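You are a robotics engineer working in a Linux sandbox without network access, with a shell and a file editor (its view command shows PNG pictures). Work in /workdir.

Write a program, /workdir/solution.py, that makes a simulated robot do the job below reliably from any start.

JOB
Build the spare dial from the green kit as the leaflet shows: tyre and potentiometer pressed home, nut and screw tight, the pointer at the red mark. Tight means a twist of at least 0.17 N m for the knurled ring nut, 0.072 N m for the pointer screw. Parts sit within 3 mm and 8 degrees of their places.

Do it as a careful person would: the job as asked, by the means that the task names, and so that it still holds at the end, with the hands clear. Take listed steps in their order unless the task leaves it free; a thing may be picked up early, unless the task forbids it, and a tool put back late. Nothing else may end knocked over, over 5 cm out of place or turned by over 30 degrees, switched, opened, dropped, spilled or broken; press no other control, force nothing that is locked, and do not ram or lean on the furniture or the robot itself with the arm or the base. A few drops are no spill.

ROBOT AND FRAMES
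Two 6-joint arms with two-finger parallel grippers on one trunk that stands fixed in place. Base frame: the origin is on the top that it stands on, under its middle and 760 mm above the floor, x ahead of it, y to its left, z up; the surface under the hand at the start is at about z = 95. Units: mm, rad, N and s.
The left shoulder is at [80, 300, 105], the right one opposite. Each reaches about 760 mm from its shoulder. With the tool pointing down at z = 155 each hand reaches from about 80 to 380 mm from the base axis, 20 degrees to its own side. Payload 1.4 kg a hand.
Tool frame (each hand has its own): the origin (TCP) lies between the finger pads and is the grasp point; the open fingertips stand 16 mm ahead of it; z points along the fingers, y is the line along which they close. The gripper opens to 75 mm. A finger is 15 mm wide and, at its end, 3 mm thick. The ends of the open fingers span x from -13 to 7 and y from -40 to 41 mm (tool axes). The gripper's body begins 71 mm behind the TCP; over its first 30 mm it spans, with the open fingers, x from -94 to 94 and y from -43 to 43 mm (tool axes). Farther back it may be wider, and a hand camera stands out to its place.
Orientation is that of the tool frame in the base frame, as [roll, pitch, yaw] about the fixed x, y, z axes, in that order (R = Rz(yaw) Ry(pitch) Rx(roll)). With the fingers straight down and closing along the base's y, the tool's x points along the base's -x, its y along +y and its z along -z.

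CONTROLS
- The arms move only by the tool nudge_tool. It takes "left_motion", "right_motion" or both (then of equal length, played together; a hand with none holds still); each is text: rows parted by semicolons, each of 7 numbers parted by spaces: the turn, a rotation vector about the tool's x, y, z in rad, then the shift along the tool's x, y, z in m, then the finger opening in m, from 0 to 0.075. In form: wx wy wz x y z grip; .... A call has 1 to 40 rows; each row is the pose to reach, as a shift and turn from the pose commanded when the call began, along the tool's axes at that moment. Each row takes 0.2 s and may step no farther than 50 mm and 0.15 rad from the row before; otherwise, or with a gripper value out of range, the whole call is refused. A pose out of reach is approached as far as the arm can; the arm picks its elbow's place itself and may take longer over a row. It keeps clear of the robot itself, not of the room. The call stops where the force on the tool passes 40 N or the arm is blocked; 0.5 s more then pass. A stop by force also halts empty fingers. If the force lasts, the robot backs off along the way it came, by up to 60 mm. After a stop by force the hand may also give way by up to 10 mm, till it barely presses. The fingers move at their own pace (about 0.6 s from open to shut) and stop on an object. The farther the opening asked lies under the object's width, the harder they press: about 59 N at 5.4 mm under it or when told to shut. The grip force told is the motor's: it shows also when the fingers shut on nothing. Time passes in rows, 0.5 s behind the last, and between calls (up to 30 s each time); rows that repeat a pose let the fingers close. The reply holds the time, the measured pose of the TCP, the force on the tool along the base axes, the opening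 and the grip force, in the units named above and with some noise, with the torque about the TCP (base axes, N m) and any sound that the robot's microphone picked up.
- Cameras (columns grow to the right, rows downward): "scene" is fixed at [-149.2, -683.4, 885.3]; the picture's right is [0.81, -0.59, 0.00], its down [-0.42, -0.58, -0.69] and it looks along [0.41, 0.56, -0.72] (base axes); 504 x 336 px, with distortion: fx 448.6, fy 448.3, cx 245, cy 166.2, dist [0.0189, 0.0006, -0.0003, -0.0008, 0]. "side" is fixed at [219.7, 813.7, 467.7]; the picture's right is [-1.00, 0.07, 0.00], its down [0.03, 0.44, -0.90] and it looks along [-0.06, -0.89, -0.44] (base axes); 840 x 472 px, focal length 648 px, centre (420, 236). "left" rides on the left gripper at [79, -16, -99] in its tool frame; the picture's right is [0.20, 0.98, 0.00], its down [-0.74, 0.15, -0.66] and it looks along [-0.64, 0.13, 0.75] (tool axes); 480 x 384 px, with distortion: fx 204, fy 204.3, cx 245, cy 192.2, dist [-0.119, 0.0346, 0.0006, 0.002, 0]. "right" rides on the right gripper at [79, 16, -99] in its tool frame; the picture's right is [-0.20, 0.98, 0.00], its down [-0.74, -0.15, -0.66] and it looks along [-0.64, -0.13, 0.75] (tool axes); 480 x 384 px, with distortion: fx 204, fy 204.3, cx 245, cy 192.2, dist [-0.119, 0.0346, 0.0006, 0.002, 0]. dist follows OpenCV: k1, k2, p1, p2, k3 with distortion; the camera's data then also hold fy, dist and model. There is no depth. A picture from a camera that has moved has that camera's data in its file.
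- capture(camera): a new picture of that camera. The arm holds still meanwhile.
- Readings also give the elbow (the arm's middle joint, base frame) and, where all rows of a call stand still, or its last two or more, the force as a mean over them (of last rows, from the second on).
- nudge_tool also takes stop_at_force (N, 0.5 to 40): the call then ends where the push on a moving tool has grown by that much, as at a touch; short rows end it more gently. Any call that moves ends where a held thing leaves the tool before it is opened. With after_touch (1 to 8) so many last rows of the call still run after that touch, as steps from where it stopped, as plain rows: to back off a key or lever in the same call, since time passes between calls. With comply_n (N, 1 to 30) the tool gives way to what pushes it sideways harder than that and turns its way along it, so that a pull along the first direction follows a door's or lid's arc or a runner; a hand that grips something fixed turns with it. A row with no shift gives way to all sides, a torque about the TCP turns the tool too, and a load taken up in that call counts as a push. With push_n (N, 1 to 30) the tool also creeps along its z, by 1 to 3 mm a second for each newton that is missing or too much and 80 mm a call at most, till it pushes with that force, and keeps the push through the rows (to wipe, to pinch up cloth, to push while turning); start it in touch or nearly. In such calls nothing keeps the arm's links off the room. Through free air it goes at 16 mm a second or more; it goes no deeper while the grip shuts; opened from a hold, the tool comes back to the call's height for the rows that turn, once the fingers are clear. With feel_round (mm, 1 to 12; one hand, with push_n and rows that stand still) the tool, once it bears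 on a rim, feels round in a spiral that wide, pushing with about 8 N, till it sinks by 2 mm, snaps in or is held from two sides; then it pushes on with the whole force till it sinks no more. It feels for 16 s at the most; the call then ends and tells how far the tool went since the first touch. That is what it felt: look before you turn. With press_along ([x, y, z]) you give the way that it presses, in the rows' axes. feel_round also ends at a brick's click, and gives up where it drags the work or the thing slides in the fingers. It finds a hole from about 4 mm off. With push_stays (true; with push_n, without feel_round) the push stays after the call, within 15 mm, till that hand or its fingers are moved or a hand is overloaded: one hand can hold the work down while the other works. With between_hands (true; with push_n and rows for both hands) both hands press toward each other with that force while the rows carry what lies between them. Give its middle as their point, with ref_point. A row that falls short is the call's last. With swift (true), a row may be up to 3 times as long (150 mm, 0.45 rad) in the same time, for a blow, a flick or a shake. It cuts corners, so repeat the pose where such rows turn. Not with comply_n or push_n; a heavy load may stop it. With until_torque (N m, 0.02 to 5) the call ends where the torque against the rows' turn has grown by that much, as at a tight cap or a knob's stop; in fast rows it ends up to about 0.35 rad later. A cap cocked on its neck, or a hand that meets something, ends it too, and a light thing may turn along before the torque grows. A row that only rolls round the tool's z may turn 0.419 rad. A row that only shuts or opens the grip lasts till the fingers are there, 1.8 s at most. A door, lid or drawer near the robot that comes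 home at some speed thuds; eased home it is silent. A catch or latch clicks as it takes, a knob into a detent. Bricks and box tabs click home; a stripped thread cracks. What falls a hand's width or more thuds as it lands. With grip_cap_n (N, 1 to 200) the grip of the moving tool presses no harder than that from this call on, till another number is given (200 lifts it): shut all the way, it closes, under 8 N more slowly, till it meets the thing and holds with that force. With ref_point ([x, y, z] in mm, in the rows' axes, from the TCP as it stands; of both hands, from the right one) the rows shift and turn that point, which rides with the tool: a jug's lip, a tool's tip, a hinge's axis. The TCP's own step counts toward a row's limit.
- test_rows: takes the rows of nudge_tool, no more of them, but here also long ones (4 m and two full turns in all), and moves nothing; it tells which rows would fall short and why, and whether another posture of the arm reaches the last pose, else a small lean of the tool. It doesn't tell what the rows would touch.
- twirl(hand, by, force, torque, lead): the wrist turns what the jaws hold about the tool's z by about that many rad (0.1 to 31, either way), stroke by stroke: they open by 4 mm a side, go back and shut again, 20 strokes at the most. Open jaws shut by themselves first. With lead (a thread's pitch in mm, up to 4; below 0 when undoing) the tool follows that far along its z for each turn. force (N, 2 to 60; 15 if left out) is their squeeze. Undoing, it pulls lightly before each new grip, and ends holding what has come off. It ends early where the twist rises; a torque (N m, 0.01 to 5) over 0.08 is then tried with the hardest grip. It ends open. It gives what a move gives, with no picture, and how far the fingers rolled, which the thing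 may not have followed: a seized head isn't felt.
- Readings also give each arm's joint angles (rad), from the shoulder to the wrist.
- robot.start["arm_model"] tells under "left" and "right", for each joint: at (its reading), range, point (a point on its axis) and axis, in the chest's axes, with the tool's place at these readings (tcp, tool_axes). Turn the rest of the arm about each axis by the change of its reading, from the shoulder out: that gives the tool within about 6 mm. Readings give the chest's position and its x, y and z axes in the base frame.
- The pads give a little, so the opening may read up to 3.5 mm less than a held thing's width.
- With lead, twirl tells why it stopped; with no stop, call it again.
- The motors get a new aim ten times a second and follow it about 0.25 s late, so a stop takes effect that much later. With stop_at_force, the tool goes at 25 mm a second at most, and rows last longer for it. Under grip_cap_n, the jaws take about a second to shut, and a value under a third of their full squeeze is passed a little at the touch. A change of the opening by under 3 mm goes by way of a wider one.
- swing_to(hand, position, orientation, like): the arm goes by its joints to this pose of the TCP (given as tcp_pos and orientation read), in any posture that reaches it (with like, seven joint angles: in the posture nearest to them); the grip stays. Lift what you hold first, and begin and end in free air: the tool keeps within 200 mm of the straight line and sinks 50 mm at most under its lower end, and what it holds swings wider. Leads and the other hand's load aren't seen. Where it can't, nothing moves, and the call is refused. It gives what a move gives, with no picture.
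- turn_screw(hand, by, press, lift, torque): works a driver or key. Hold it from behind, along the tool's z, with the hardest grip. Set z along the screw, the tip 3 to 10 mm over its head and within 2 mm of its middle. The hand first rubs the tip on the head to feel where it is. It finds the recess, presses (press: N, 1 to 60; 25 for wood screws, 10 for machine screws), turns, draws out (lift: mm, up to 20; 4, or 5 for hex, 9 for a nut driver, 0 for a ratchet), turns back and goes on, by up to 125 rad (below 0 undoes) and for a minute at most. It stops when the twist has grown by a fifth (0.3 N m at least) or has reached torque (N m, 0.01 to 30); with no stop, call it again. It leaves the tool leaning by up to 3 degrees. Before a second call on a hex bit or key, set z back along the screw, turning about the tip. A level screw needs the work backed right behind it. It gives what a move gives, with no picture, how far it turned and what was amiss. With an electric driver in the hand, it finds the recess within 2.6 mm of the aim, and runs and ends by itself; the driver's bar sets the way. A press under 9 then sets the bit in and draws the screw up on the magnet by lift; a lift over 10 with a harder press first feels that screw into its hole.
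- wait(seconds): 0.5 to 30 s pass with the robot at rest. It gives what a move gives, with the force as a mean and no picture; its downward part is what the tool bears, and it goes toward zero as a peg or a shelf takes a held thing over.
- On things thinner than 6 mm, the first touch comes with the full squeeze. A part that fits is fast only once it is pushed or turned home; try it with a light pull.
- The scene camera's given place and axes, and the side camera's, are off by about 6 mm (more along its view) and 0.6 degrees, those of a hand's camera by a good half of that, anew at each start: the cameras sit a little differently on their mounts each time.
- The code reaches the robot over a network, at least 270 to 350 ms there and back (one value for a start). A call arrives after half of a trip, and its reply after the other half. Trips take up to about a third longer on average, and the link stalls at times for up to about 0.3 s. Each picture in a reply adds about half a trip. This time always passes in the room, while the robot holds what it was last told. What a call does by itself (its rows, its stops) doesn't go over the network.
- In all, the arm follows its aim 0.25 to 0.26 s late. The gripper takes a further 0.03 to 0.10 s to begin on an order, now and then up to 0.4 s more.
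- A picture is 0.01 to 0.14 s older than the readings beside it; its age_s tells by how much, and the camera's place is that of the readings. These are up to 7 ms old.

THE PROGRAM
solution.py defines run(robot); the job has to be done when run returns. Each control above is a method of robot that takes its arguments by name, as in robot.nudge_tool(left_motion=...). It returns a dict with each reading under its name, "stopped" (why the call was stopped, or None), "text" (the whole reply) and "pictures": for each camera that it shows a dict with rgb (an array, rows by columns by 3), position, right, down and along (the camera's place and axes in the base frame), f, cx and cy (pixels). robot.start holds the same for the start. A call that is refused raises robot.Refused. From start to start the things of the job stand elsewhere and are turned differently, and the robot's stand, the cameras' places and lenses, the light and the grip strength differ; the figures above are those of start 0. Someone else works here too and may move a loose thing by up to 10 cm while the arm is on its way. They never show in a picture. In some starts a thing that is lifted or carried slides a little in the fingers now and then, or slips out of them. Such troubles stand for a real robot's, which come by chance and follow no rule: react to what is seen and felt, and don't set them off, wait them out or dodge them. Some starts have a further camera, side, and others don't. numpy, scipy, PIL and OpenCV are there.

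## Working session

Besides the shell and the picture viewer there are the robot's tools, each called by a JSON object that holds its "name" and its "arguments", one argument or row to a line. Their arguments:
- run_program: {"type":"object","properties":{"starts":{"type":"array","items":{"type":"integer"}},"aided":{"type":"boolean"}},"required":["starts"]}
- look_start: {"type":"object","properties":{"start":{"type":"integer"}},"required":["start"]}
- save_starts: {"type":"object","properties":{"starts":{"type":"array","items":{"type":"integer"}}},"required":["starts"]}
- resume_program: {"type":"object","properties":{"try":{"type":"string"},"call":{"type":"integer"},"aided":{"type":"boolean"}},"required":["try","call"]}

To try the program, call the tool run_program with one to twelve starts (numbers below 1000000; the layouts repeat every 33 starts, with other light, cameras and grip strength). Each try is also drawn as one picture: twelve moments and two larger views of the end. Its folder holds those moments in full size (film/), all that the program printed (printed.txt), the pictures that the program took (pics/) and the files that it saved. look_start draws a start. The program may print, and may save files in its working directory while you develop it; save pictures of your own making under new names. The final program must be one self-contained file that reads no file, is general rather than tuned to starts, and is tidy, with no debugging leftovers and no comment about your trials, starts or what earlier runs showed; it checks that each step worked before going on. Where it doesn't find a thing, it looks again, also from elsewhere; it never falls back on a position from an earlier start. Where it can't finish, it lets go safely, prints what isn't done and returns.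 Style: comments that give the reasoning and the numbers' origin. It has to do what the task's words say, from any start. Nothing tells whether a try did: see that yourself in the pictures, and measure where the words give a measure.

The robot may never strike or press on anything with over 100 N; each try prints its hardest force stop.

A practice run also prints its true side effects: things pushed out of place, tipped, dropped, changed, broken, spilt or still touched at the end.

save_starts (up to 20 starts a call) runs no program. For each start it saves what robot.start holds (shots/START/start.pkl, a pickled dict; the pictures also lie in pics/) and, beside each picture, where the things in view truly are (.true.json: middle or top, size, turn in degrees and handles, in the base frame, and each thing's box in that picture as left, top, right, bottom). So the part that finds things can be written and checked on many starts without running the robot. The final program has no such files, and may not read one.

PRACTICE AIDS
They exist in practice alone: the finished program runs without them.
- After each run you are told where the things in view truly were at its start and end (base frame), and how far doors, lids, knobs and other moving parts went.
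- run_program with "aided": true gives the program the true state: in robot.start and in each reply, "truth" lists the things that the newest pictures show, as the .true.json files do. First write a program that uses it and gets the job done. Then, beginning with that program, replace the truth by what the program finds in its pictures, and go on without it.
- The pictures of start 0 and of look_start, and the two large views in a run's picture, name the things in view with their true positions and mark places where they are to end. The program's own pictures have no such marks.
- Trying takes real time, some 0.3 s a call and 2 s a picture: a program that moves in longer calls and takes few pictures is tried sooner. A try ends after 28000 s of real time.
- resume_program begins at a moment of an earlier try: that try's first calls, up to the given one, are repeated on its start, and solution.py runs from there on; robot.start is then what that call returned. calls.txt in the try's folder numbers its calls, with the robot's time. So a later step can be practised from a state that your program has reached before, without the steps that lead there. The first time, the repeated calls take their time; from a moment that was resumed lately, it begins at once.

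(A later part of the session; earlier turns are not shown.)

```bash
cd /workdir && cat src/h_handle.py src/z_run.py
```

```text
# ---------------------------------------------------------------------------- taking and placing

FAIR = 0.04     # the least rating of a grasp that is taken without a second try at it


def straight_grasps(part):
    """Tool poses in the part's frame that have the fingers along its axis."""
    return [pointing_down((0, 0, part.tips + TIP), heading * DEG)
            for heading in part.flats or range(0, 360, 15)]


def gripped(part, tool):
    """The part's pose in the tool's frame once the pads have squared and centred it."""
    hold = inv(tool) @ part.T
    heading = np.arctan2(-hold[1, 0], hold[1, 1])       # of the pads, about the part's axis
    if part.flats:
        heading = min(np.array(part.flats) * DEG, key=lambda flat: abs(wrap(flat - heading)))
    normal = hold[:3, :3] @ level(heading + np.pi / 2)
    axis = np.cross(normal, EY)
    R = rot(axis * np.arctan2(norm(axis), normal[1]) / (norm(axis) + 1e-9)) @ hold[:3, :3]
    return pose(apply(hold, part.grasp_point) * (1, 0, 1) - R @ part.grasp_point, R)


def off_the_floor(part, T):
    """The tool pose T, drawn back until the open fingers just clear what the part lies on."""
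    tips = np.array([(x, y * (part.opening / 2 + d), TIP) for x in (-7.5, 7.5) for y in (-1, 1)
                     for d in (-part.opening / 4, 3)])
    P, underside = apply(T, tips), apply(part.T, part.hull)[:, 2].min()
    floor = underside + 0.5 if underside > 32 else floor_under(P)    # only the dial is so high
    return T @ pose((0, 0, min(0, (P[:, 2] - floor).min() / -T[2, 2])))


def any_grasps(part):
    """Tool poses that hold the part somehow, each with marks up to 1, the best first.

    Leaning by more than 36 degrees, the gripper's body or its camera would meet the bench."""
    lying = 45 * DEG < tilt_of(part.T) < 135 * DEG
    point = apply(part.T, (0, 0, part.waist) if lying and part.waist else part.grasp_point)
    bite = np.clip(part.width / 3, BITE, 9) if lying else BITE
    rolls = part.sunk and not stands(part.T)            # a fallen screw or driver has no side to keep
    sides = level(np.array(not rolls and part.flats or range(0, 180, 5)) * DEG) @ part.T[:3, :3].T
    x, y, _ = sides[np.abs(sides[:, 2]).argmin()]       # the pads meet this side squarely
    found = []
    for heading, pitch, roll, aside in product(np.arctan2(y, x) + np.arange(0, 360, 15) * DEG,
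                                               (0, 12, -12, 24, -24, 36, -36), (0, 15, -15),
                                               (-4, 0, 4) if part.name == 'screw' else (0,)):
        T = pointing_down(point, heading, pitch * DEG) @ pose(R=rot(EX * roll * DEG))
        T = T @ pose((aside, 0, bite - TIP))
        raised = off_the_floor(part, T)
        # Shutting turns the part by this much; rolling on its side costs it nothing.
        turn = turn_of(part.T[:3, :3].T @ (T @ gripped(part, T))[:3, :3])
        askew = norm(turn * (1, 1, 0 if rolls else part.T[2, 2])) / DEG
        left = bite - norm(raised[:3, 3] - T[:3, 3])
        if askew < 20 and left > (1.5 if lying else -1):
            found.append(((1 - askew / 25) * (1 - abs(pitch) / 120 - abs(roll) / 50), raised))
    return sorted(found, key=lambda grasp: -grasp[0])


def tipped(hold, degrees):
    """The turn of an upright part by so much that takes the hand that holds it toward upright."""
    axis = np.cross(hold[2, :3], -EZ)
    return pose(R=rot(axis / (norm(axis) + 1e-9) * degrees * DEG))


def settled(part, T):
    """The pose in which a part comes to rest that is let go at T."""
    if tilt_of(T) > 35 * DEG:
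        return rested(part, T)
    return upright(part.stand if part.kept_at(T) else (*T[:2, 3], BOARD_TOP), yaw_of(T))


def good_enough(options):
    """The first of these (marks, pose) with marks over a half, or else the best."""
    best = (0, None)
    for option in options:
        best = max(best, option, key=lambda option: option[0])
        if best[0] > 0.5:
            break
    return best


def holds_straight(hand):
    """Pushing and turning work only with the fingers about along the part's axis, and well on it."""
    return hand.hold[2, 2] < -np.cos(12 * DEG) and hand.hold[2, 3] < hand.held.tips + TIP + 16


def turns_of(part, T):
    """The poses at T that will do: one for a keyed part, any turn for the others."""
    return [T @ upright(0, yaw * DEG) for yaw in ([0] if part.keyed else range(0, 360, 15))]


class Handler(Scout):
    """Takes parts, turns them in its grip by way of the board, and puts them down."""

    def __init__(self, robot, kit):
        super().__init__(robot, kit)
        self.failed = []        # the grasps (hand, tool pose) tried since something was last taken

    def rate_pick(self, hand, part, T):
        again = sum(other is hand and norm(between(T, tried) / (15, 15, 15, 0.4, 0.4, 0.4)) < 1
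                    for other, tried in self.failed)
        return self.rate(hand, T, -part.clear * T[:3, 2], part.opening) * 0.2 ** again

    def rate_put(self, hand, part, hold, goal):
        T = goal @ inv(hold)
        if norm(goal[:2, 3]) < 5:
            if part.name == 'screwdriver':      # only the nearer arm stays upright over the screw
                return float(hand is self.nearer_first(np.zeros(2))[0])
            return self.rate(hand, T, (part.entry + 10 - goal[2, 3]) * EZ, part.opening, (part, self.dial))
        # The camera should look down on the board, and to find a hole it has to.
        sunk = part.sunk * part.kept_at(goal)
        sight = np.clip(-2 * (T @ hand.lens)[2, 2], 0.3 * (sunk == 0), 1) ** 2
        T = shifted(T, 0.4 * sunk * EZ)         # the last of the way into a holder it may slide
        return sight and sight * (0.6 - 0.4 * T[2, 2]) * self.rate(hand, T, (0.6 * sunk + 15) * EZ,
                                                                   part.opening, (part,))

    def home_of(self, part):
        """Where on the dial the part is to be brought."""
        return self.dial.T @ upright((0, 0, part.home))

    def direct_grasp(self, part):
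        """The best (marks, hand, tool pose) that takes the part to the dial in one go."""
        best = (0, None, None)
        for hand in self.hands:
            grasps = straight_grasps(part)
            tools = [off_the_floor(part, part.T @ G) for G in grasps]
            picks = [self.rate_pick(hand, part, T) for T in tools]
            if max(picks) == 0:
                continue
            puts = [self.rate_put(hand, part, inv(G), self.home_of(part)) for G in grasps]
            for T, pick, put in zip(tools, picks, puts):
                # The camera sees most of the board when it looks along it, toward the middle.
                sight = np.cos(heading_of(T) - np.arctan2(-T[1, 3], 150 - T[0, 3]))
                marks = pick * (put if part.keyed else max(puts)) * (0.85 + 0.15 * sight)
                if marks > best[0]:
                    best = (marks, hand, T)
        return best

    def free_spots(self, part, hand):
        """Places on the board with room for the part and the fingers, the handiest first."""
        spots = np.array([(x, y, BOARD_TOP) for x in range(-45, 86, 20) for y in range(-210, 211, 20)])
        radius = max(norm(part.hull[:, :2]).max(), 0.35 * part.hull[:, 2].max())
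        spots = spots[self.clearance(spots + 8 * EZ, [part]) > radius + 16]
        spots = spots[box(*BOARD, 0, 0).sideways(spots[:, :2]) < -radius - 3]
        # The arm is most at ease some 300 mm from its shoulder, and the way should be short.
        effort = np.abs(norm((spots - hand.shoulder)[:, :2]) - 300) + 0.3 * norm(spots)
        return spots[np.argsort(effort)][::3][:6]

    def upright_places(self, part, hand, hold):
        """Poses (marks, pose) in which the hand can let the part go so that it ends upright.

        Screw and driver stand only where the kit keeps them. The others are squat, and tip onto
        their base from up to 25 degrees, which spares the hand as much of its lean."""
        if part.name in ('screw', 'screwdriver'):
            goals = [(1 - bool(part.flats) * abs(yaw) / 400, upright(part.stand, yaw * DEG))
                     for yaw in sorted(range(-180, 180, 15), key=abs)]
        else:
            lean = np.arccos(-hold[2, 2]) / DEG
            tilt = 0 if lean < 30 else min(lean - 30, 25)
            goals = [(1 - tilt / 50, rested(part, upright(spot, yaw * DEG) @ tipped(hold, tilt)))
                     for spot in self.free_spots(part, hand) for yaw in range(0, 360, 15)]
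        for worth, goal in goals:
            marks = worth * self.rate_put(hand, part, hold, goal)
            if marks > 0:
                yield marks, goal

    def lying_places(self, part, hand, hold):
        """Likewise for a part that cannot be stood up at once: it is laid on its side with its base
        away from the shoulder, since that way the hand can lean the most when it takes it again."""
        tilt = max(85, np.arccos(-hold[2, 2]) / DEG - 33)       # from over 125 it would fall on its top
        for spot, yaw in product(self.free_spots(part, hand), range(0, 360 * (tilt < 125), 15)):
            R = rot(EZ * yaw * DEG) @ tipped(hold, tilt)[:3, :3]
            goal = rested(part, pose(spot - R @ part.hull.mean(0), R))
            outward = -R[:, 2] @ level(hand.bearing(spot))
            if outward > 0.3 and self.clearance(apply(goal, part.hull), [part]).min() > 10:
                marks = outward * self.rate_put(hand, part, hold, goal)
                if marks > 0:
                    yield marks, goal

    def plan(self, part):
        """The hand and the tool pose with which to take the part."""
        best = self.direct_grasp(part) if stands(part.T) else (0, None, None)
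        if best[0] >= FAIR:
            return best[1:]
        options = [(marks * self.rate_pick(hand, part, T), hand, T)
                   for marks, T in any_grasps(part) for hand in self.hands]
        options = sorted((o for o in options if o[0] > 0), key=lambda option: -option[0])[:60]
        for places in (self.upright_places, self.lying_places):
            for pick, hand, T in options:
                if pick > 4 * best[0]:      # what goes by way of the board is worth half as much
                    put = good_enough(places(part, hand, gripped(part, T)))[0]
                    best = max(best, (pick * put / 2, hand, T), key=lambda option: option[0])
            if best[0] > 0:
                return best[1:]
        raise Trouble(f'no hand can take the {part.name} where it lies')

    def hover(self, part):
        """Brings a hand over the part and sees it there. Returns the hand and its grasp on it."""
        for _ in range(6):
            for other in self.parts:
                if other.T is None or other is part and part.views:
                    self.find(other)
            hand, T = self.plan(part)
            before, grasp = part.T, inv(part.T) @ T
            self.failed.append((hand, T))
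            self.acquaint(hand)
            self.make_way(hand)
            self.travel(hand, T @ pose((0, 0, -part.clear)), part.opening)
            view = self.look(hand)
            for other in self.parts:        # someone may have moved any of them meanwhile
                if other is not part and not other.stand:
                    self.confirm(other, view)
            if not self.confirm(part, view):
                part.lose()
                continue
            oriented, change = self.orient(part), between(before, part.T)
            if oriented and norm(change[:3]) < 6 and norm(change[3:]) < 10 * DEG:
                return hand, grasp
            self.failed.pop()
        raise Trouble(f'the {part.name} is never found where it was seen')

    def see_between_fingers(self, hand, part):
        """A last look places hand and part anew, so that its errors cancel between them."""
        before = hand.tool
        view = self.look(hand)
        guess = shifted(part.T, between(before, hand.tool)[:3] * (1, 1, 0))
        quality, T = refit(part.views[-2:] + (view,), part, guess, self.backdrop(part), 1)
        if quality > part.proof and norm(between(guess, T)[:3]) < 4:
            part.T = T

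    def take(self, part):
        """Picks the part up and returns the hand that holds it."""
        hand, grasp = self.hover(part)
        tool = lambda back: off_the_floor(part, part.T @ grasp) @ pose((0, 0, -back))
        hand.go(hand.eased(tool(16)))
        self.confirm(part, self.look(hand))
        if part.T is None:
            raise Trouble(f'the {part.name} is gone from under the hand')
        hand.settle(tool(14), 1.2)
        if hand.go(tool(1), speed=4, stop_at_force=8) and norm(between(hand.tool, tool(0))[:3]) > 4:
            raise Trouble(f'the fingers have met something on the way to the {part.name}')
        self.see_between_fingers(hand, part)
        hand.settle(tool(0))
        if part.bare and not part.kept_at(part.T):      # so low that the tips must be on the ground
            hand.go(tool(-6), speed=2, stop_at_force=3)
        hand.grip(0)
        # Across the corners a square is up to 1.41 times as wide.
        if not 0.8 * part.width < hand.width < part.width * (1.5 if part.flats else 1.1) + 1.5:
            hand.grip(part.opening)
            part.lose()
            raise Trouble(f'the fingers have missed the {part.name}')
        hand.held, hand.hold = part, gripped(part, hand.tool)
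        if part.name == 'screwdriver' and holds_straight(hand) and hand.width > part.width + 2:
            hand.hold = hand.hold @ upright(0, 90 * DEG)    # its wider sides, which look much the same
        part.first = part.T if part.first is None else part.first
        part.T, part.views, part.last, self.failed = None, (), None, []
        # Back the way it came: far enough to clear the posts and the driver's holder.
        hand.back_off(-hand.tool[:3, 2] * max(28, part.sunk + 12))
        self.look(hand)
        if part.kept_at(hand.load) and hand.load[2, 3] < part.stand[2] + part.sunk + 2:
            part.T = settled(part, hand.load)
            self.let_go(hand)
            raise Trouble(f'the {part.name} has slid back into its holder')
        return hand

    def best_goal(self, hand, T):
        """The best (marks, pose) for the held part among those at T that will do."""
        def marks(goal):
            turn = abs(wrap(heading_of(goal @ inv(hand.hold)) - hand.bearing(T[:3, 3])))
            return self.rate_put(hand, hand.held, hand.hold, goal) * (1 - 0.1 * turn)
        return max(((marks(goal), goal) for goal in turns_of(hand.held, T)), key=lambda g: g[0])

    def holder(self, part):
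        return next((hand for hand in self.hands if hand.held is part), None)

    def bring(self, part):
        """Gets the part into a hand that can take it to the dial. Returns the hand and the goal."""
        hand = self.holder(part)
        for _ in range(4):
            hand = hand or self.take(part)
            marks, goal = self.best_goal(hand, self.home_of(part))
            if marks > 0 and holds_straight(hand):
                return hand, goal
            self.stand_up(hand)
            hand = None
        raise Trouble(f'the {part.name} cannot be held the right way')

    def stand_up(self, hand):
        """Puts the held part down upright, where and so turned that it is easily taken to the dial."""
        part = hand.held

        def onward(put, goal):
            part.T = settled(part, goal)
            marks, part.T = self.direct_grasp(part)[0], None
            return put * max(marks, 1e-3), goal

        places = sorted(self.upright_places(part, hand, hand.hold), key=lambda place: -round(place[0], 1))
        goal = good_enough(onward(*place) for place in places[:40])[1]
        goal = good_enough(self.lying_places(part, hand, hand.hold))[1] if goal is None else goal
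        if goal is None:
            raise Trouble(f'there is no place to put the {part.name} down')
        self.put_down(hand, goal)

    def put_down(self, hand, goal):
        part = hand.held
        at = lambda z: shifted(goal, (z - goal[2, 3]) * EZ)
        sunk = part.sunk * part.kept_at(goal)
        self.align(hand, at, goal[2, 3] + sunk + 6)
        self.feed(hand, at, goal[2, 3], 0.55 * sunk or 7)
        part.T = settled(part, hand.load)
        self.let_go(hand)
        self.confirm(part, self.look(hand))

    def align(self, hand, at, height):
        """Carries the held part to the pose at(height), which pictures on the way may correct."""
        self.make_way(hand)
        self.travel(hand, at(height + 6) @ inv(hand.hold))
        for within in (1.0, 0.5):
            self.aim_load(hand, at, height, within)

    def aim_load(self, hand, at, height, within):
        self.see_dial(self.look(hand))
        hand.settle(at(height) @ inv(hand.hold), within, point=hand.hold[:3, 3])

    def lower(self, hand, T, force):
        """The load toward the pose T at 10 mm a second, until it bears with this force."""
        hand.go(T @ inv(hand.hold), speed=2, stop_at_force=force)

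    def feed(self, hand, at, bottom, within):
        """Lowers the held part along at(z) until it bears within so many mm of the height bottom.

        The parts have 0.5 mm of play and the arm lands to 1 mm, so one often bears on a rim. Then it
        feels round there and aims anew by turns; the force grows, in case friction stopped it."""
        for attempt in range(8):
            self.lower(hand, at(bottom - 14), 4 + attempt / 2)
            height = hand.load[2, 3]
            # What keeps bearing a little high has rather slid in the fingers.
            if height < bottom + within or attempt > 2 and height < min(bottom + 7, hand.held.entry - 2):
                return
            if attempt % 2 == 0:
                hand.circle()
            else:
                hand.go(at(height + 5) @ inv(hand.hold), speed=3)
                # The pads centre a part between them, but it may sit off along them: try both ways.
                hand.hold = shifted(hand.hold, {3: 2.5, 5: -5, 7: 2.5}.get(attempt, 0) * EX)
                self.aim_load(hand, at, height + 3, 0.4)
        hand.back_off(max(hand.held.entry + 8 - height, 15) * EZ)
        raise Trouble(f'the {hand.held.name} does not go down into its place')

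    def let_go(self, hand):
        part, hand.held = hand.held, None
        part.last = hand.load
        hand.grip(part.opening)
        hand.back_off(part.clear * (EZ if -hand.tool[2, 2] > np.cos(15 * DEG) else -hand.tool[:3, 2]))

    def see_dial(self, view):
        """The foot has 1 mm of play in its nest, and each push may shift it."""
        if view.located and norm(view.tool[:2, 3]) < 40:
            T, share = fit_part([view], self.dial, np.eye(4), spread((1, 1, 0.01), (0.01, 0.01, 1)),
                                [BACKDROP], start=self.dial.T)
            if share > 0.4:
                self.dial.T = T


def find_kit(robot):
    """The kit's frame in the base frame, or None, and the newest readings.

    The fixed cameras show the board. If they do not, the hands draw back 40 mm out of their sight,
    and all cameras look again."""
    reply, cameras = robot.start, list(robot.start['pictures'])
    kit = find_board([View(reply['pictures'][c]) for c in cameras if c in ('scene', 'side')])
    for _ in range(2):
        if kit is None:
            row = f'0 0 0 0.04 0 -0.01 {OPEN / 1000}'
            reply = robot.nudge_tool(left_motion=row, right_motion=row)
            kit = find_board([View(robot.capture(camera=c)['pictures'][c]) for c in cameras])
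    return kit, reply


def run(robot):
    kit, reply = find_kit(robot)
    if kit is None:
        print('Not done: all of the job. The green kit is nowhere to be seen.')
        return
    job = Job(robot, kit)
    for hand in job.hands:
        hand.note(reply)
        hand.aim = hand.read
    steps = job.steps()
    try:
        job.survey()
        while steps:
            name, step, part = steps[0]
            job.persist(step, part)
            print(f'Done: {name}.')
            steps.pop(0)
    except Trouble:
        print('Not done: ' + '; '.join(name for name, _, _ in steps) + '.')
    finally:
        job.rest()
```

```bash
cd /workdir && cat src/f_cell.py src/g_find.py
```

```text
# ---------------------------------------------------------------------------- room to move

# What stands round the board, in the kit's frame; triangulated from hand-camera pictures.
FLOOR = [box(-400, 600, -900, 325, -50, 0), box(*BOARD, 0, BOARD_TOP)]
FURNITURE = [box(-12, 330, -1100, -299, 78, 96), Round(18, 0, 80, at=(12, -325)),   # shelf, its leg
             box(5, 330, -1100, -400, 96, 125),                     # switch and wiring on the shelf
             box(130, 240, -370, -295, 96, 215),                    # battery
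             box(200, 700, 400, 900, -200, 260)]                    # cabinet
FURNITURE += [box(130 + 0.78 * z, 400, -145, 275, z, z + 20) for z in range(0, 300, 20)]   # leaflet
SHELF = Part('shelf', FURNITURE[:2], T=np.eye(4))
RED_LEAD = np.vstack([line(a, b, 10, 0)[0] for a, b in (
    ((23, -400, 105), (28, -292, 98)), ((28, -292, 98), (64, -271, 89)),
    ((64, -271, 89), (112, -251, 107)), ((112, -251, 107), (140, -258, 160)),
    ((140, -258, 160), (150, -300, 205)))])

# The hand as balls (x, y, z, radius): one finger, with y from half the opening, and the rest.
FINGER_BALLS = np.array([(x, y, z, r) for xs, y, z, r in (
    ((5, 0, -5), 1.4, 14, 1.8), ((5, -2, -10), 2, 8, 2.6), ((4, -6, -16), 2.8, 0, 3.4),
    ((3, -10, -24), 3.8, -11, 4.6), ((0, -18, -37), 8, -30, 9), ((-4, -30, -58), 12, -52, 13))
    for x in xs])
BODY_BALLS = np.array([(x, y, -86, 20) for x in (-75, -45, -15) for y in (-34, 0, 34)]
                      + [(30, 0, -112, 20), (-44, 0, -130, 36), (*WRIST, 48)])


def balls_of(hand, q, opening, load=True):
    """The arm at the readings q as balls in the kit's frame: the hand's, then the links'."""
    T = hand.true_pose(q)
    read, points, axes = hand.chain.forward(q)
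    fingers = [(FINGER_BALLS + (0, opening / 2, 0, 0)) * (1, sign, 1, 1) for sign in (-1, 1)]
    own = np.vstack(fingers + [BODY_BALLS, (*hand.lens[:3, 3], 22)])
    own[:, :3] = apply(T, own[:, :3])
    if hand.held and load:
        P = apply(T @ hand.hold, hand.held.hull)
        own = np.vstack([own, np.c_[P, np.zeros(len(P))]])
    links = np.vstack([np.linspace(points[0] - (0, 0, 30), points[1], 2),      # base
                       np.linspace(points[1], points[2], 7)[1:],               # upper arm
                       np.linspace(points[2], points[3], 7)[1:], points[4]])   # forearm, wrist motor
    links = np.vstack([apply(hand.base, links[:8]), apply(T @ inv(read), links[8:])])
    return own, np.c_[links, np.full(len(links), 42.0)]


def gap(a, b):
    """The least distance between two sets of balls."""
    return (norm(a[:, None, :3] - b[:, :3]) - a[:, 3:] - b[:, 3]).min()


class Cell:
    """Both arms and what they must keep clear of."""

    def __init__(self, robot, kit):
        self.robot = robot
        self.hands = [Hand(robot, side, kit) for side in ('left', 'right')]
        self.parts = kit_parts()            # those not yet mounted, and the driver
        self.named = {part.name: part for part in self.parts}
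        self.dial = Part('dial', list(FOOT), T=np.eye(4))
        self.mast = [Round(50, 0, 700, at=inv(kit)[:2, 3])]     # the robot's own camera mast
        for part in self.parts:
            part.T = part.stand and upright(part.stand)

    def other(self, hand):
        return self.hands[hand is self.hands[0]]

    def things(self, *but):
        return [part for part in self.parts + [self.dial] if part.T is not None and part not in but]

    def clearance(self, P, but=()):
        """How far the points P are from the kit's fittings and parts. A lost one may still be there."""
        places = [(part, part.last if part.T is None else part.T) for part in self.parts + [self.dial]]
        return np.min([distance(FITTINGS, P)] + [distance(part.solids, apply(inv(T), P))
                                                 for part, T in places if T is not None and part not in but], 0)

    def room(self, hand, qs, opening, but=(), alone=False):
        """For each of the readings qs: the gaps to small things, to the bench and to the rest.

        alone leaves out the hand's load, and all of the other arm but its base."""
        arms = [balls_of(hand, q, opening, not alone) for q in qs]
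        balls = np.array([np.vstack([own, links[8:]]) for own, links in arms])
        P, radius = balls[..., :3], balls[..., 3]
        large = np.minimum(distance(FURNITURE + self.mast, P),
                           norm(P[..., None, :] - RED_LEAD).min(-1) - 4)
        large = (large - radius).min(1)
        other = self.other(hand)
        others = np.vstack(balls_of(other, other.q, other.width))
        for i, (own, links) in enumerate(arms):
            large[i] = min(large[i], gap(own, links[:6]),
                           gap(balls[i], others[-15:-13] if alone else others) - 15)
        floor = distance(FLOOR, P) - radius - 8 * (radius > 10)     # only the fingers may come close
        return np.c_[(self.clearance(P, but) - radius).min(1), floor.min(1), large]

    def rate(self, hand, T, way, opening, but=()):
        """How well the hand can come to the pose T from way (a vector) off: 0 for not at all, to 1."""
        q = hand.reading_for(T)
        off = None if q is None else hand.reading_for(hand.eased(shifted(T, way)), q)
        if off is None:
            return 0.0
        small, floor, large = self.room(hand, [q, (q + off) / 2, off], opening, but, True).min(0)
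        leeway = min(hand.chain.leeway(q), hand.chain.leeway(off) + 0.05)
        # Full marks from 8 mm to small things, 24 mm to furniture and 0.25 rad to the joints' ends.
        return np.clip([(small - 0.5) / 7.5, (large - 6) / 18, (leeway - 0.03) / 0.22, 99 * floor],
                       0, 1).prod()

    def route(self, hand, goal, opening, wanted):
        """Joint readings to pass through on the way to goal with the wanted room; or None."""
        ends = self.room(hand, [hand.q, goal], opening)

        def free(a, b):
            qs = joint_steps(hand, a, b, 12)
            tips = np.array([hand.true_pose(q)[:3, 3] for q in [hand.q, goal] + qs])
            # Next to its ends the way may be as tight as they are.
            near = ends - 2 + 0.15 * norm(tips[2:, None] - tips[:2])[..., None]
            return (self.room(hand, qs, opening) >= np.minimum(wanted, near.min(1))).all()

        if free(hand.q, goal):
            return [goal]
        leave, come = ([q for q in self.exits(hand, end) if free(end, q)] for end in (hand.q, goal))
        length = lambda *way: np.abs(np.diff([hand.q, *way, goal], axis=0)).max(1).sum()
        for a, b in sorted(((a, b) for a in leave for b in come), key=lambda ab: length(*ab))[:60]:
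            if free(a, b):
                return [a, b, goal]
        # Else by way of a place on the robot's side of the board, where the air is free.
        detours = [hand.reading_for(pointing_down((x, y, z), heading_of(hand.true_pose(q)), pitch * DEG))
                   for q in ((hand.q + goal) / 2, goal) for z, pitch in ((130, 0), (180, 20))
                   for x in (-30, -100) for y in range(-420, 421, 70)]
        for via in sorted((q for q in detours if q is not None), key=length)[:40]:
            a = next((a for a in leave if free(a, via)), None)
            b = next((b for b in come if a is not None and free(via, b)), None)
            if b is not None:
                return [a, via, b, goal]
        return None

    def exits(self, hand, q):
        """Readings over the pose of q, behind it, and toward the dial, where nothing hangs over."""
        T = hand.true_pose(q)
        out, ways = level(hand.bearing(T[:3, 3])), []
        # The wrist's range ends at a height of 160 mm unless the tool leans outward.
        for z, back, lean in ((75, 0, 0), (105, 0, 0), (135, 0, 0), (135, 50, 0), (165, 10, 15),
                              (195, 30, 25)):
            if z > T[2, 3] + 10:
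                ways.append(np.r_[(z - T[2, 3]) * EZ - back * out, np.cross(out, EZ) * lean * DEG])
        inward = -level(np.arctan2(T[1, 3], T[0, 3]))
        if norm(T[:2, 3]) > 180 or T[2, 2] > -np.cos(15 * DEG):
            ways += [np.r_[way, 0, 0, 0] for way in (-50 * T[:3, 2], 50 * inward, 70 * inward + 30 * EZ,
                                                     50 * (EZ - out), 50 * (EZ - T[:3, 2]))]
        found = [hand.reading_for(moved(T, way), q) for way in ways]
        return [q] + [other for other in found if other is not None]

    def travel(self, hand, T, opening=OPEN):
        """Takes the hand to the true pose T round all obstacles, and empty fingers to opening."""
        goal = hand.reading_for(hand.eased(T))
        if goal is None:
            raise Trouble(f'the {hand.side} hand cannot reach a place')
        opening = hand.opening if hand.held else opening
        width = hand.width if hand.held else max(hand.width, opening)
        # A finger's breadth of room if it can be had, else what the arm needs at the least.
        way = self.route(hand, goal, width, (14, 14, 18)) or self.route(hand, goal, width, (6, 8, 10))
        if way is None:
            raise Trouble(f'the {hand.side} hand finds no free way')
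        aims, at = [], hand.q
        for q in way:
            if q is not at:
                aims += [hand.chain.forward(s)[0] for s in joint_steps(hand, at, q, 38)]
                aims.append(aims[-1])       # lest the arm, which trails, cut the corner
                at = q
        aims.pop()
        # The fingers change late, when nothing that they have let go of is between them any more.
        openings = [hand.opening] * (len(aims) - 4) + [opening] * min(4, len(aims))
        for k in range(0, len(aims), 40):
            if hand.send(aims[k:k + 40], openings[k:k + 40]):
                raise Trouble(f'the {hand.side} hand was stopped on its way')
        hand.trim()

    def park(self, hand):
        """Takes the hand out to its own side, where it is in nobody's way or light."""
        side = 1 if hand.side == 'left' else -1
        T = pointing_down(hand.shoulder * (1, 1, 0) + (140, side * 170, 150), side * 50 * DEG)
        if norm(hand.tool[:3, 3] - T[:3, 3]) > 40:
            self.travel(hand, T)

    def make_way(self, hand):
        """Parks the other hand, so that this one has the board to itself."""
        self.park(self.other(hand))


def joint_steps(hand, a, b, step):
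    """Readings from a to b, so close that the tool goes about step mm, or 0.125 rad, at most."""
    poses = [hand.chain.forward(q)[0] for q in np.linspace(a, b, 5)]
    ways = np.array([between(A, B) for A, B in zip(poses, poses[1:])])
    count = int(4 * max(norm(ways[:, :3]).max() / step, norm(ways[:, 3:]).max() / 0.125)) + 1
    return list(np.linspace(a, b, count + 1)[1:])


# ---------------------------------------------------------------------------- looking round

# Tool poses (place, heading, pitch) whose pictures together show the board and the bench round it.
SURVEY = [((-60, -190, 175), 40, 10), ((-20, -140, 110), 60, 0),
          ((20, 100, 185), -20, 15), ((0, 40, 130), -30, 0), ((-20, 155, 130), 70, 0)]
# Plain shapes first: what is found no longer misleads the search for the rest.
LOOSE = ['tyre', 'nut', 'potentiometer', 'pointer']


class Scout(Cell):
    """Keeps track of where the parts are."""

    def __init__(self, robot, kit):
        super().__init__(robot, kit)
        self.view = None        # the newest picture

    def look(self, hand):
        """A picture in which the board is found, and with it the hand's true pose."""
        self.view = hand.look()
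        if not self.view.located:
            hand.doubt()
            self.view = hand.look()
        return self.view

    def look_from(self, hand, T):
        """The view from the tool pose T; None if the hand cannot get there."""
        if hand.held or self.rate(hand, T, 0 * EZ, OPEN) == 0:
            return None
        try:
            self.make_way(hand)
            self.travel(hand, T)
        except Trouble as trouble:
            print(f'{trouble}; looking from elsewhere')
            return None
        return self.look(hand)

    def acquaint(self, hand):
        """Until it has seen the board an arm may be 30 mm off, so it first does that in free air."""
        for y, turn in ((150, 0), (110, 40), (190, -40), (60, 0)):
            if hand.sightings < 2:
                place = np.array([-40, np.clip(hand.shoulder[1], -y, y), 140])
                self.look_from(hand, pointing_down(place, hand.bearing(place) + turn * DEG))

    def nearer_first(self, p):
        return sorted(self.hands, key=lambda hand: norm(hand.shoulder[:2] - p[:2]))

    def survey_views(self):
        for place, heading, pitch in SURVEY:
            for hand in self.nearer_first(np.array(place)):
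                view = self.look_from(hand, pointing_down(place, heading * DEG, pitch * DEG))
                if view is not None:
                    yield view
                    break

    def views_round(self, p):
        """Pictures of the place p from three sides, then of the whole bench, then of its rim."""
        rim = [(x, y) for x in (-110, 60) for y in (-240, -80, 80, 240)]
        places = [p] + sorted(np.array(rim, float), key=lambda other: norm(other - p[:2]))
        for place in places:
            for turn in (0, 70, -70) if place is p else (0,):
                for hand, (back, z) in product(self.nearer_first(place),
                                               ((-10, 105), (30, 135), (-20, 135), (80, 135))):
                    heading = hand.bearing(place) + turn * DEG
                    T = pointing_down((*place[:2], z) - back * level(heading), heading)
                    view = self.look_from(hand, T)
                    if view is not None:
                        yield view
                        break
            if place is p:
                yield from self.survey_views()

    def backdrop(self, part):
        return [BACKDROP, SHELF] + self.things(part)

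    def confirm(self, part, view):
        """Refines the part's pose from the view, or finds it gone. A view that cannot tell leaves it.

        Right under the hand the board need not show: there it counts where the part is to the hand."""
        others = self.backdrop(part)
        near = norm(view.T[:3, 3] - part.T[:3, 3]) < 300
        placed = view.located or norm(view.tool[:3, 3] - apply(part.T, part.grasp_point)) < part.clear + 25
        if not (near and placed and Outline(view, part, part.T, others).in_sight > 0.45):
            return False
        views, T = part.views[-3:] + (view,), part.T
        if part.kept_at(T) and abs(T[2, 3] - part.stand[2]) < 4:
            quality, T = refit(views, part, upright(part.stand, yaw_of(T)), others, slack=0.7)
            if part.name == 'screw':    # a few pixels only: the fingers tell better whether it is there
                quality = max(quality, part.proof)
        else:
            turns = np.array([0, -12, 12, -24, 24] if part.flats and stands(T) else [0]) * DEG
            guesses = slide_search(view, part, [T @ upright(0, turn) for turn in turns], 8, others)
            quality, T = max((refit(views, part, guess, others) for guess in [T] + guesses[:2]),
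                             key=lambda found: found[0])
        if quality < part.proof:
            part.lose()
            return False
        part.T, part.views = T, views
        return True

    def matches(self, view, part, fallen, on_dial):
        """The part's best matches in the view, as refit gives them, for each place where it may be."""
        others = self.backdrop(part)
        if on_dial:     # on the dial's broad top, on the part mounted last, or dropped onto the axis
            decks = {max(s.z1 for s in self.dial.solids if np.ptp(s.outline[:, 0]) > w) for w in (18, 38)}
            found = [search(view, part, others, fallen, deck) for deck in decks]
            places = [self.dial.T @ upright(z * EZ) for z in np.arange(part.home, part.entry + 4, 2)]
        else:
            found = [search(view, part, others, fallen)]
            # The screw's post looks much the same when it is empty.
            kept = part.stand and (part.name != 'screw' or part.kept_at(part.last))
            places = [upright(part.stand)] if kept else []
        return found + [refit([view], part, T, others, slack=0.7) for T in places if not fallen]

    def search(self, part, views, earlier=()):
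        """Takes the best match of the part in these views for its pose, if they and the earlier
        ones bear it out. One lost over the dial may lie on it; that takes two views to tell."""
        others, best = self.backdrop(part), (part.proof, None, None)
        views = [view for view in views if view.located]
        witnesses = [view for view in earlier if view.located] + views
        aloft = 1 < len(witnesses) < 4 and part.last is not None and norm(part.last[:2, 3]) < 80
        for fallen, on_dial in product((False, True), (False, True)[:1 + aloft]):
            for view in views:
                # With more freedom a fallen posture matches a little better by chance.
                best = max([best] + [(borne_out(witnesses, part, T, others) - 0.04 * fallen, T, view)
                                     for quality, T in self.matches(view, part, fallen, on_dial)
                                     if quality > part.proof], key=lambda match: match[0])
            # A part across the board's rim may be propped on it and yet pass for a level one.
            if best[0] > part.proof + 0.1 and not on_rim(part, best[1]) and on_dial == aloft:
                break
        if best[1] is not None:
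            part.T, part.views = best[1], (best[2],)
            for view in witnesses:
                if view is not best[2] and likeness(view, part, part.T, others) > min(part.proof, 0.5):
                    part.views = (view,) + part.views

    def orient(self, part):
        """Turns a part with a red mark as its pictures show. Tells whether they leave no doubt."""
        if not part.coloured('red') or not stands(part.T):
            return True
        T, votes = turned_by_red(part.views, part, part.T, self.backdrop(part))
        if part.flats:          # the flats tell the turn more finely, but for a quarter
            off = wrap(yaw_of(part.T) - yaw_of(T), 90 * DEG)
            T = T @ upright(0, off if abs(off) < 25 * DEG else 0)
        part.T = T
        return votes > 0.3

    def find(self, part):
        """Looks from one place after another until the part is seen, and how it is turned."""
        if part.T is None and self.view is not None:
            self.search(part, [self.view])
        if part.T is not None and self.orient(part):
            return
        place = part.last if part.T is None else part.T
        earlier = []
        for view in self.views_round(np.zeros(3) if place is None else place[:3, 3]):
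            if part.T is not None:
                self.confirm(part, view)
            if part.T is None:
                self.search(part, [view], earlier[-3:] if part.bare or len(earlier) < 3 else ())
            earlier.append(view)
            if part.T is not None and (self.orient(part) or len(earlier) > 2):
                return
        raise Trouble(f'the {part.name} is nowhere to be seen')

    def survey(self):
        """Lifts both hands from where they start, and finds the parts that lie about."""
        for hand in self.hands:
            # Up, back and leaning outward: the hands start over the leaflet and the wiring.
            T = hand.tool
            out = level(hand.bearing(T[:3, 3]))
            back = min(100, norm(T[:2, 3] - hand.shoulder[:2]) - 200)
            T = moved(T, np.r_[35 * EZ - back * out, np.cross(out, EZ) * 10 * DEG])
            if hand.reading_for(T, hand.q) is not None:
                hand.go(T)
        views = list(self.survey_views())
        for part in sorted((p for p in self.parts if not p.stand), key=lambda p: LOOSE.index(p.name)):
            self.search(part, views)
        self.view = None


def on_rim(part, T):
    """Whether some of the part lies over the board and some beside it, or nearly so."""
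    outside = box(*BOARD, 0, 0).sideways(apply(T, part.hull)[:, :2])
    return outside.min() < 6 and outside.max() > -6
```

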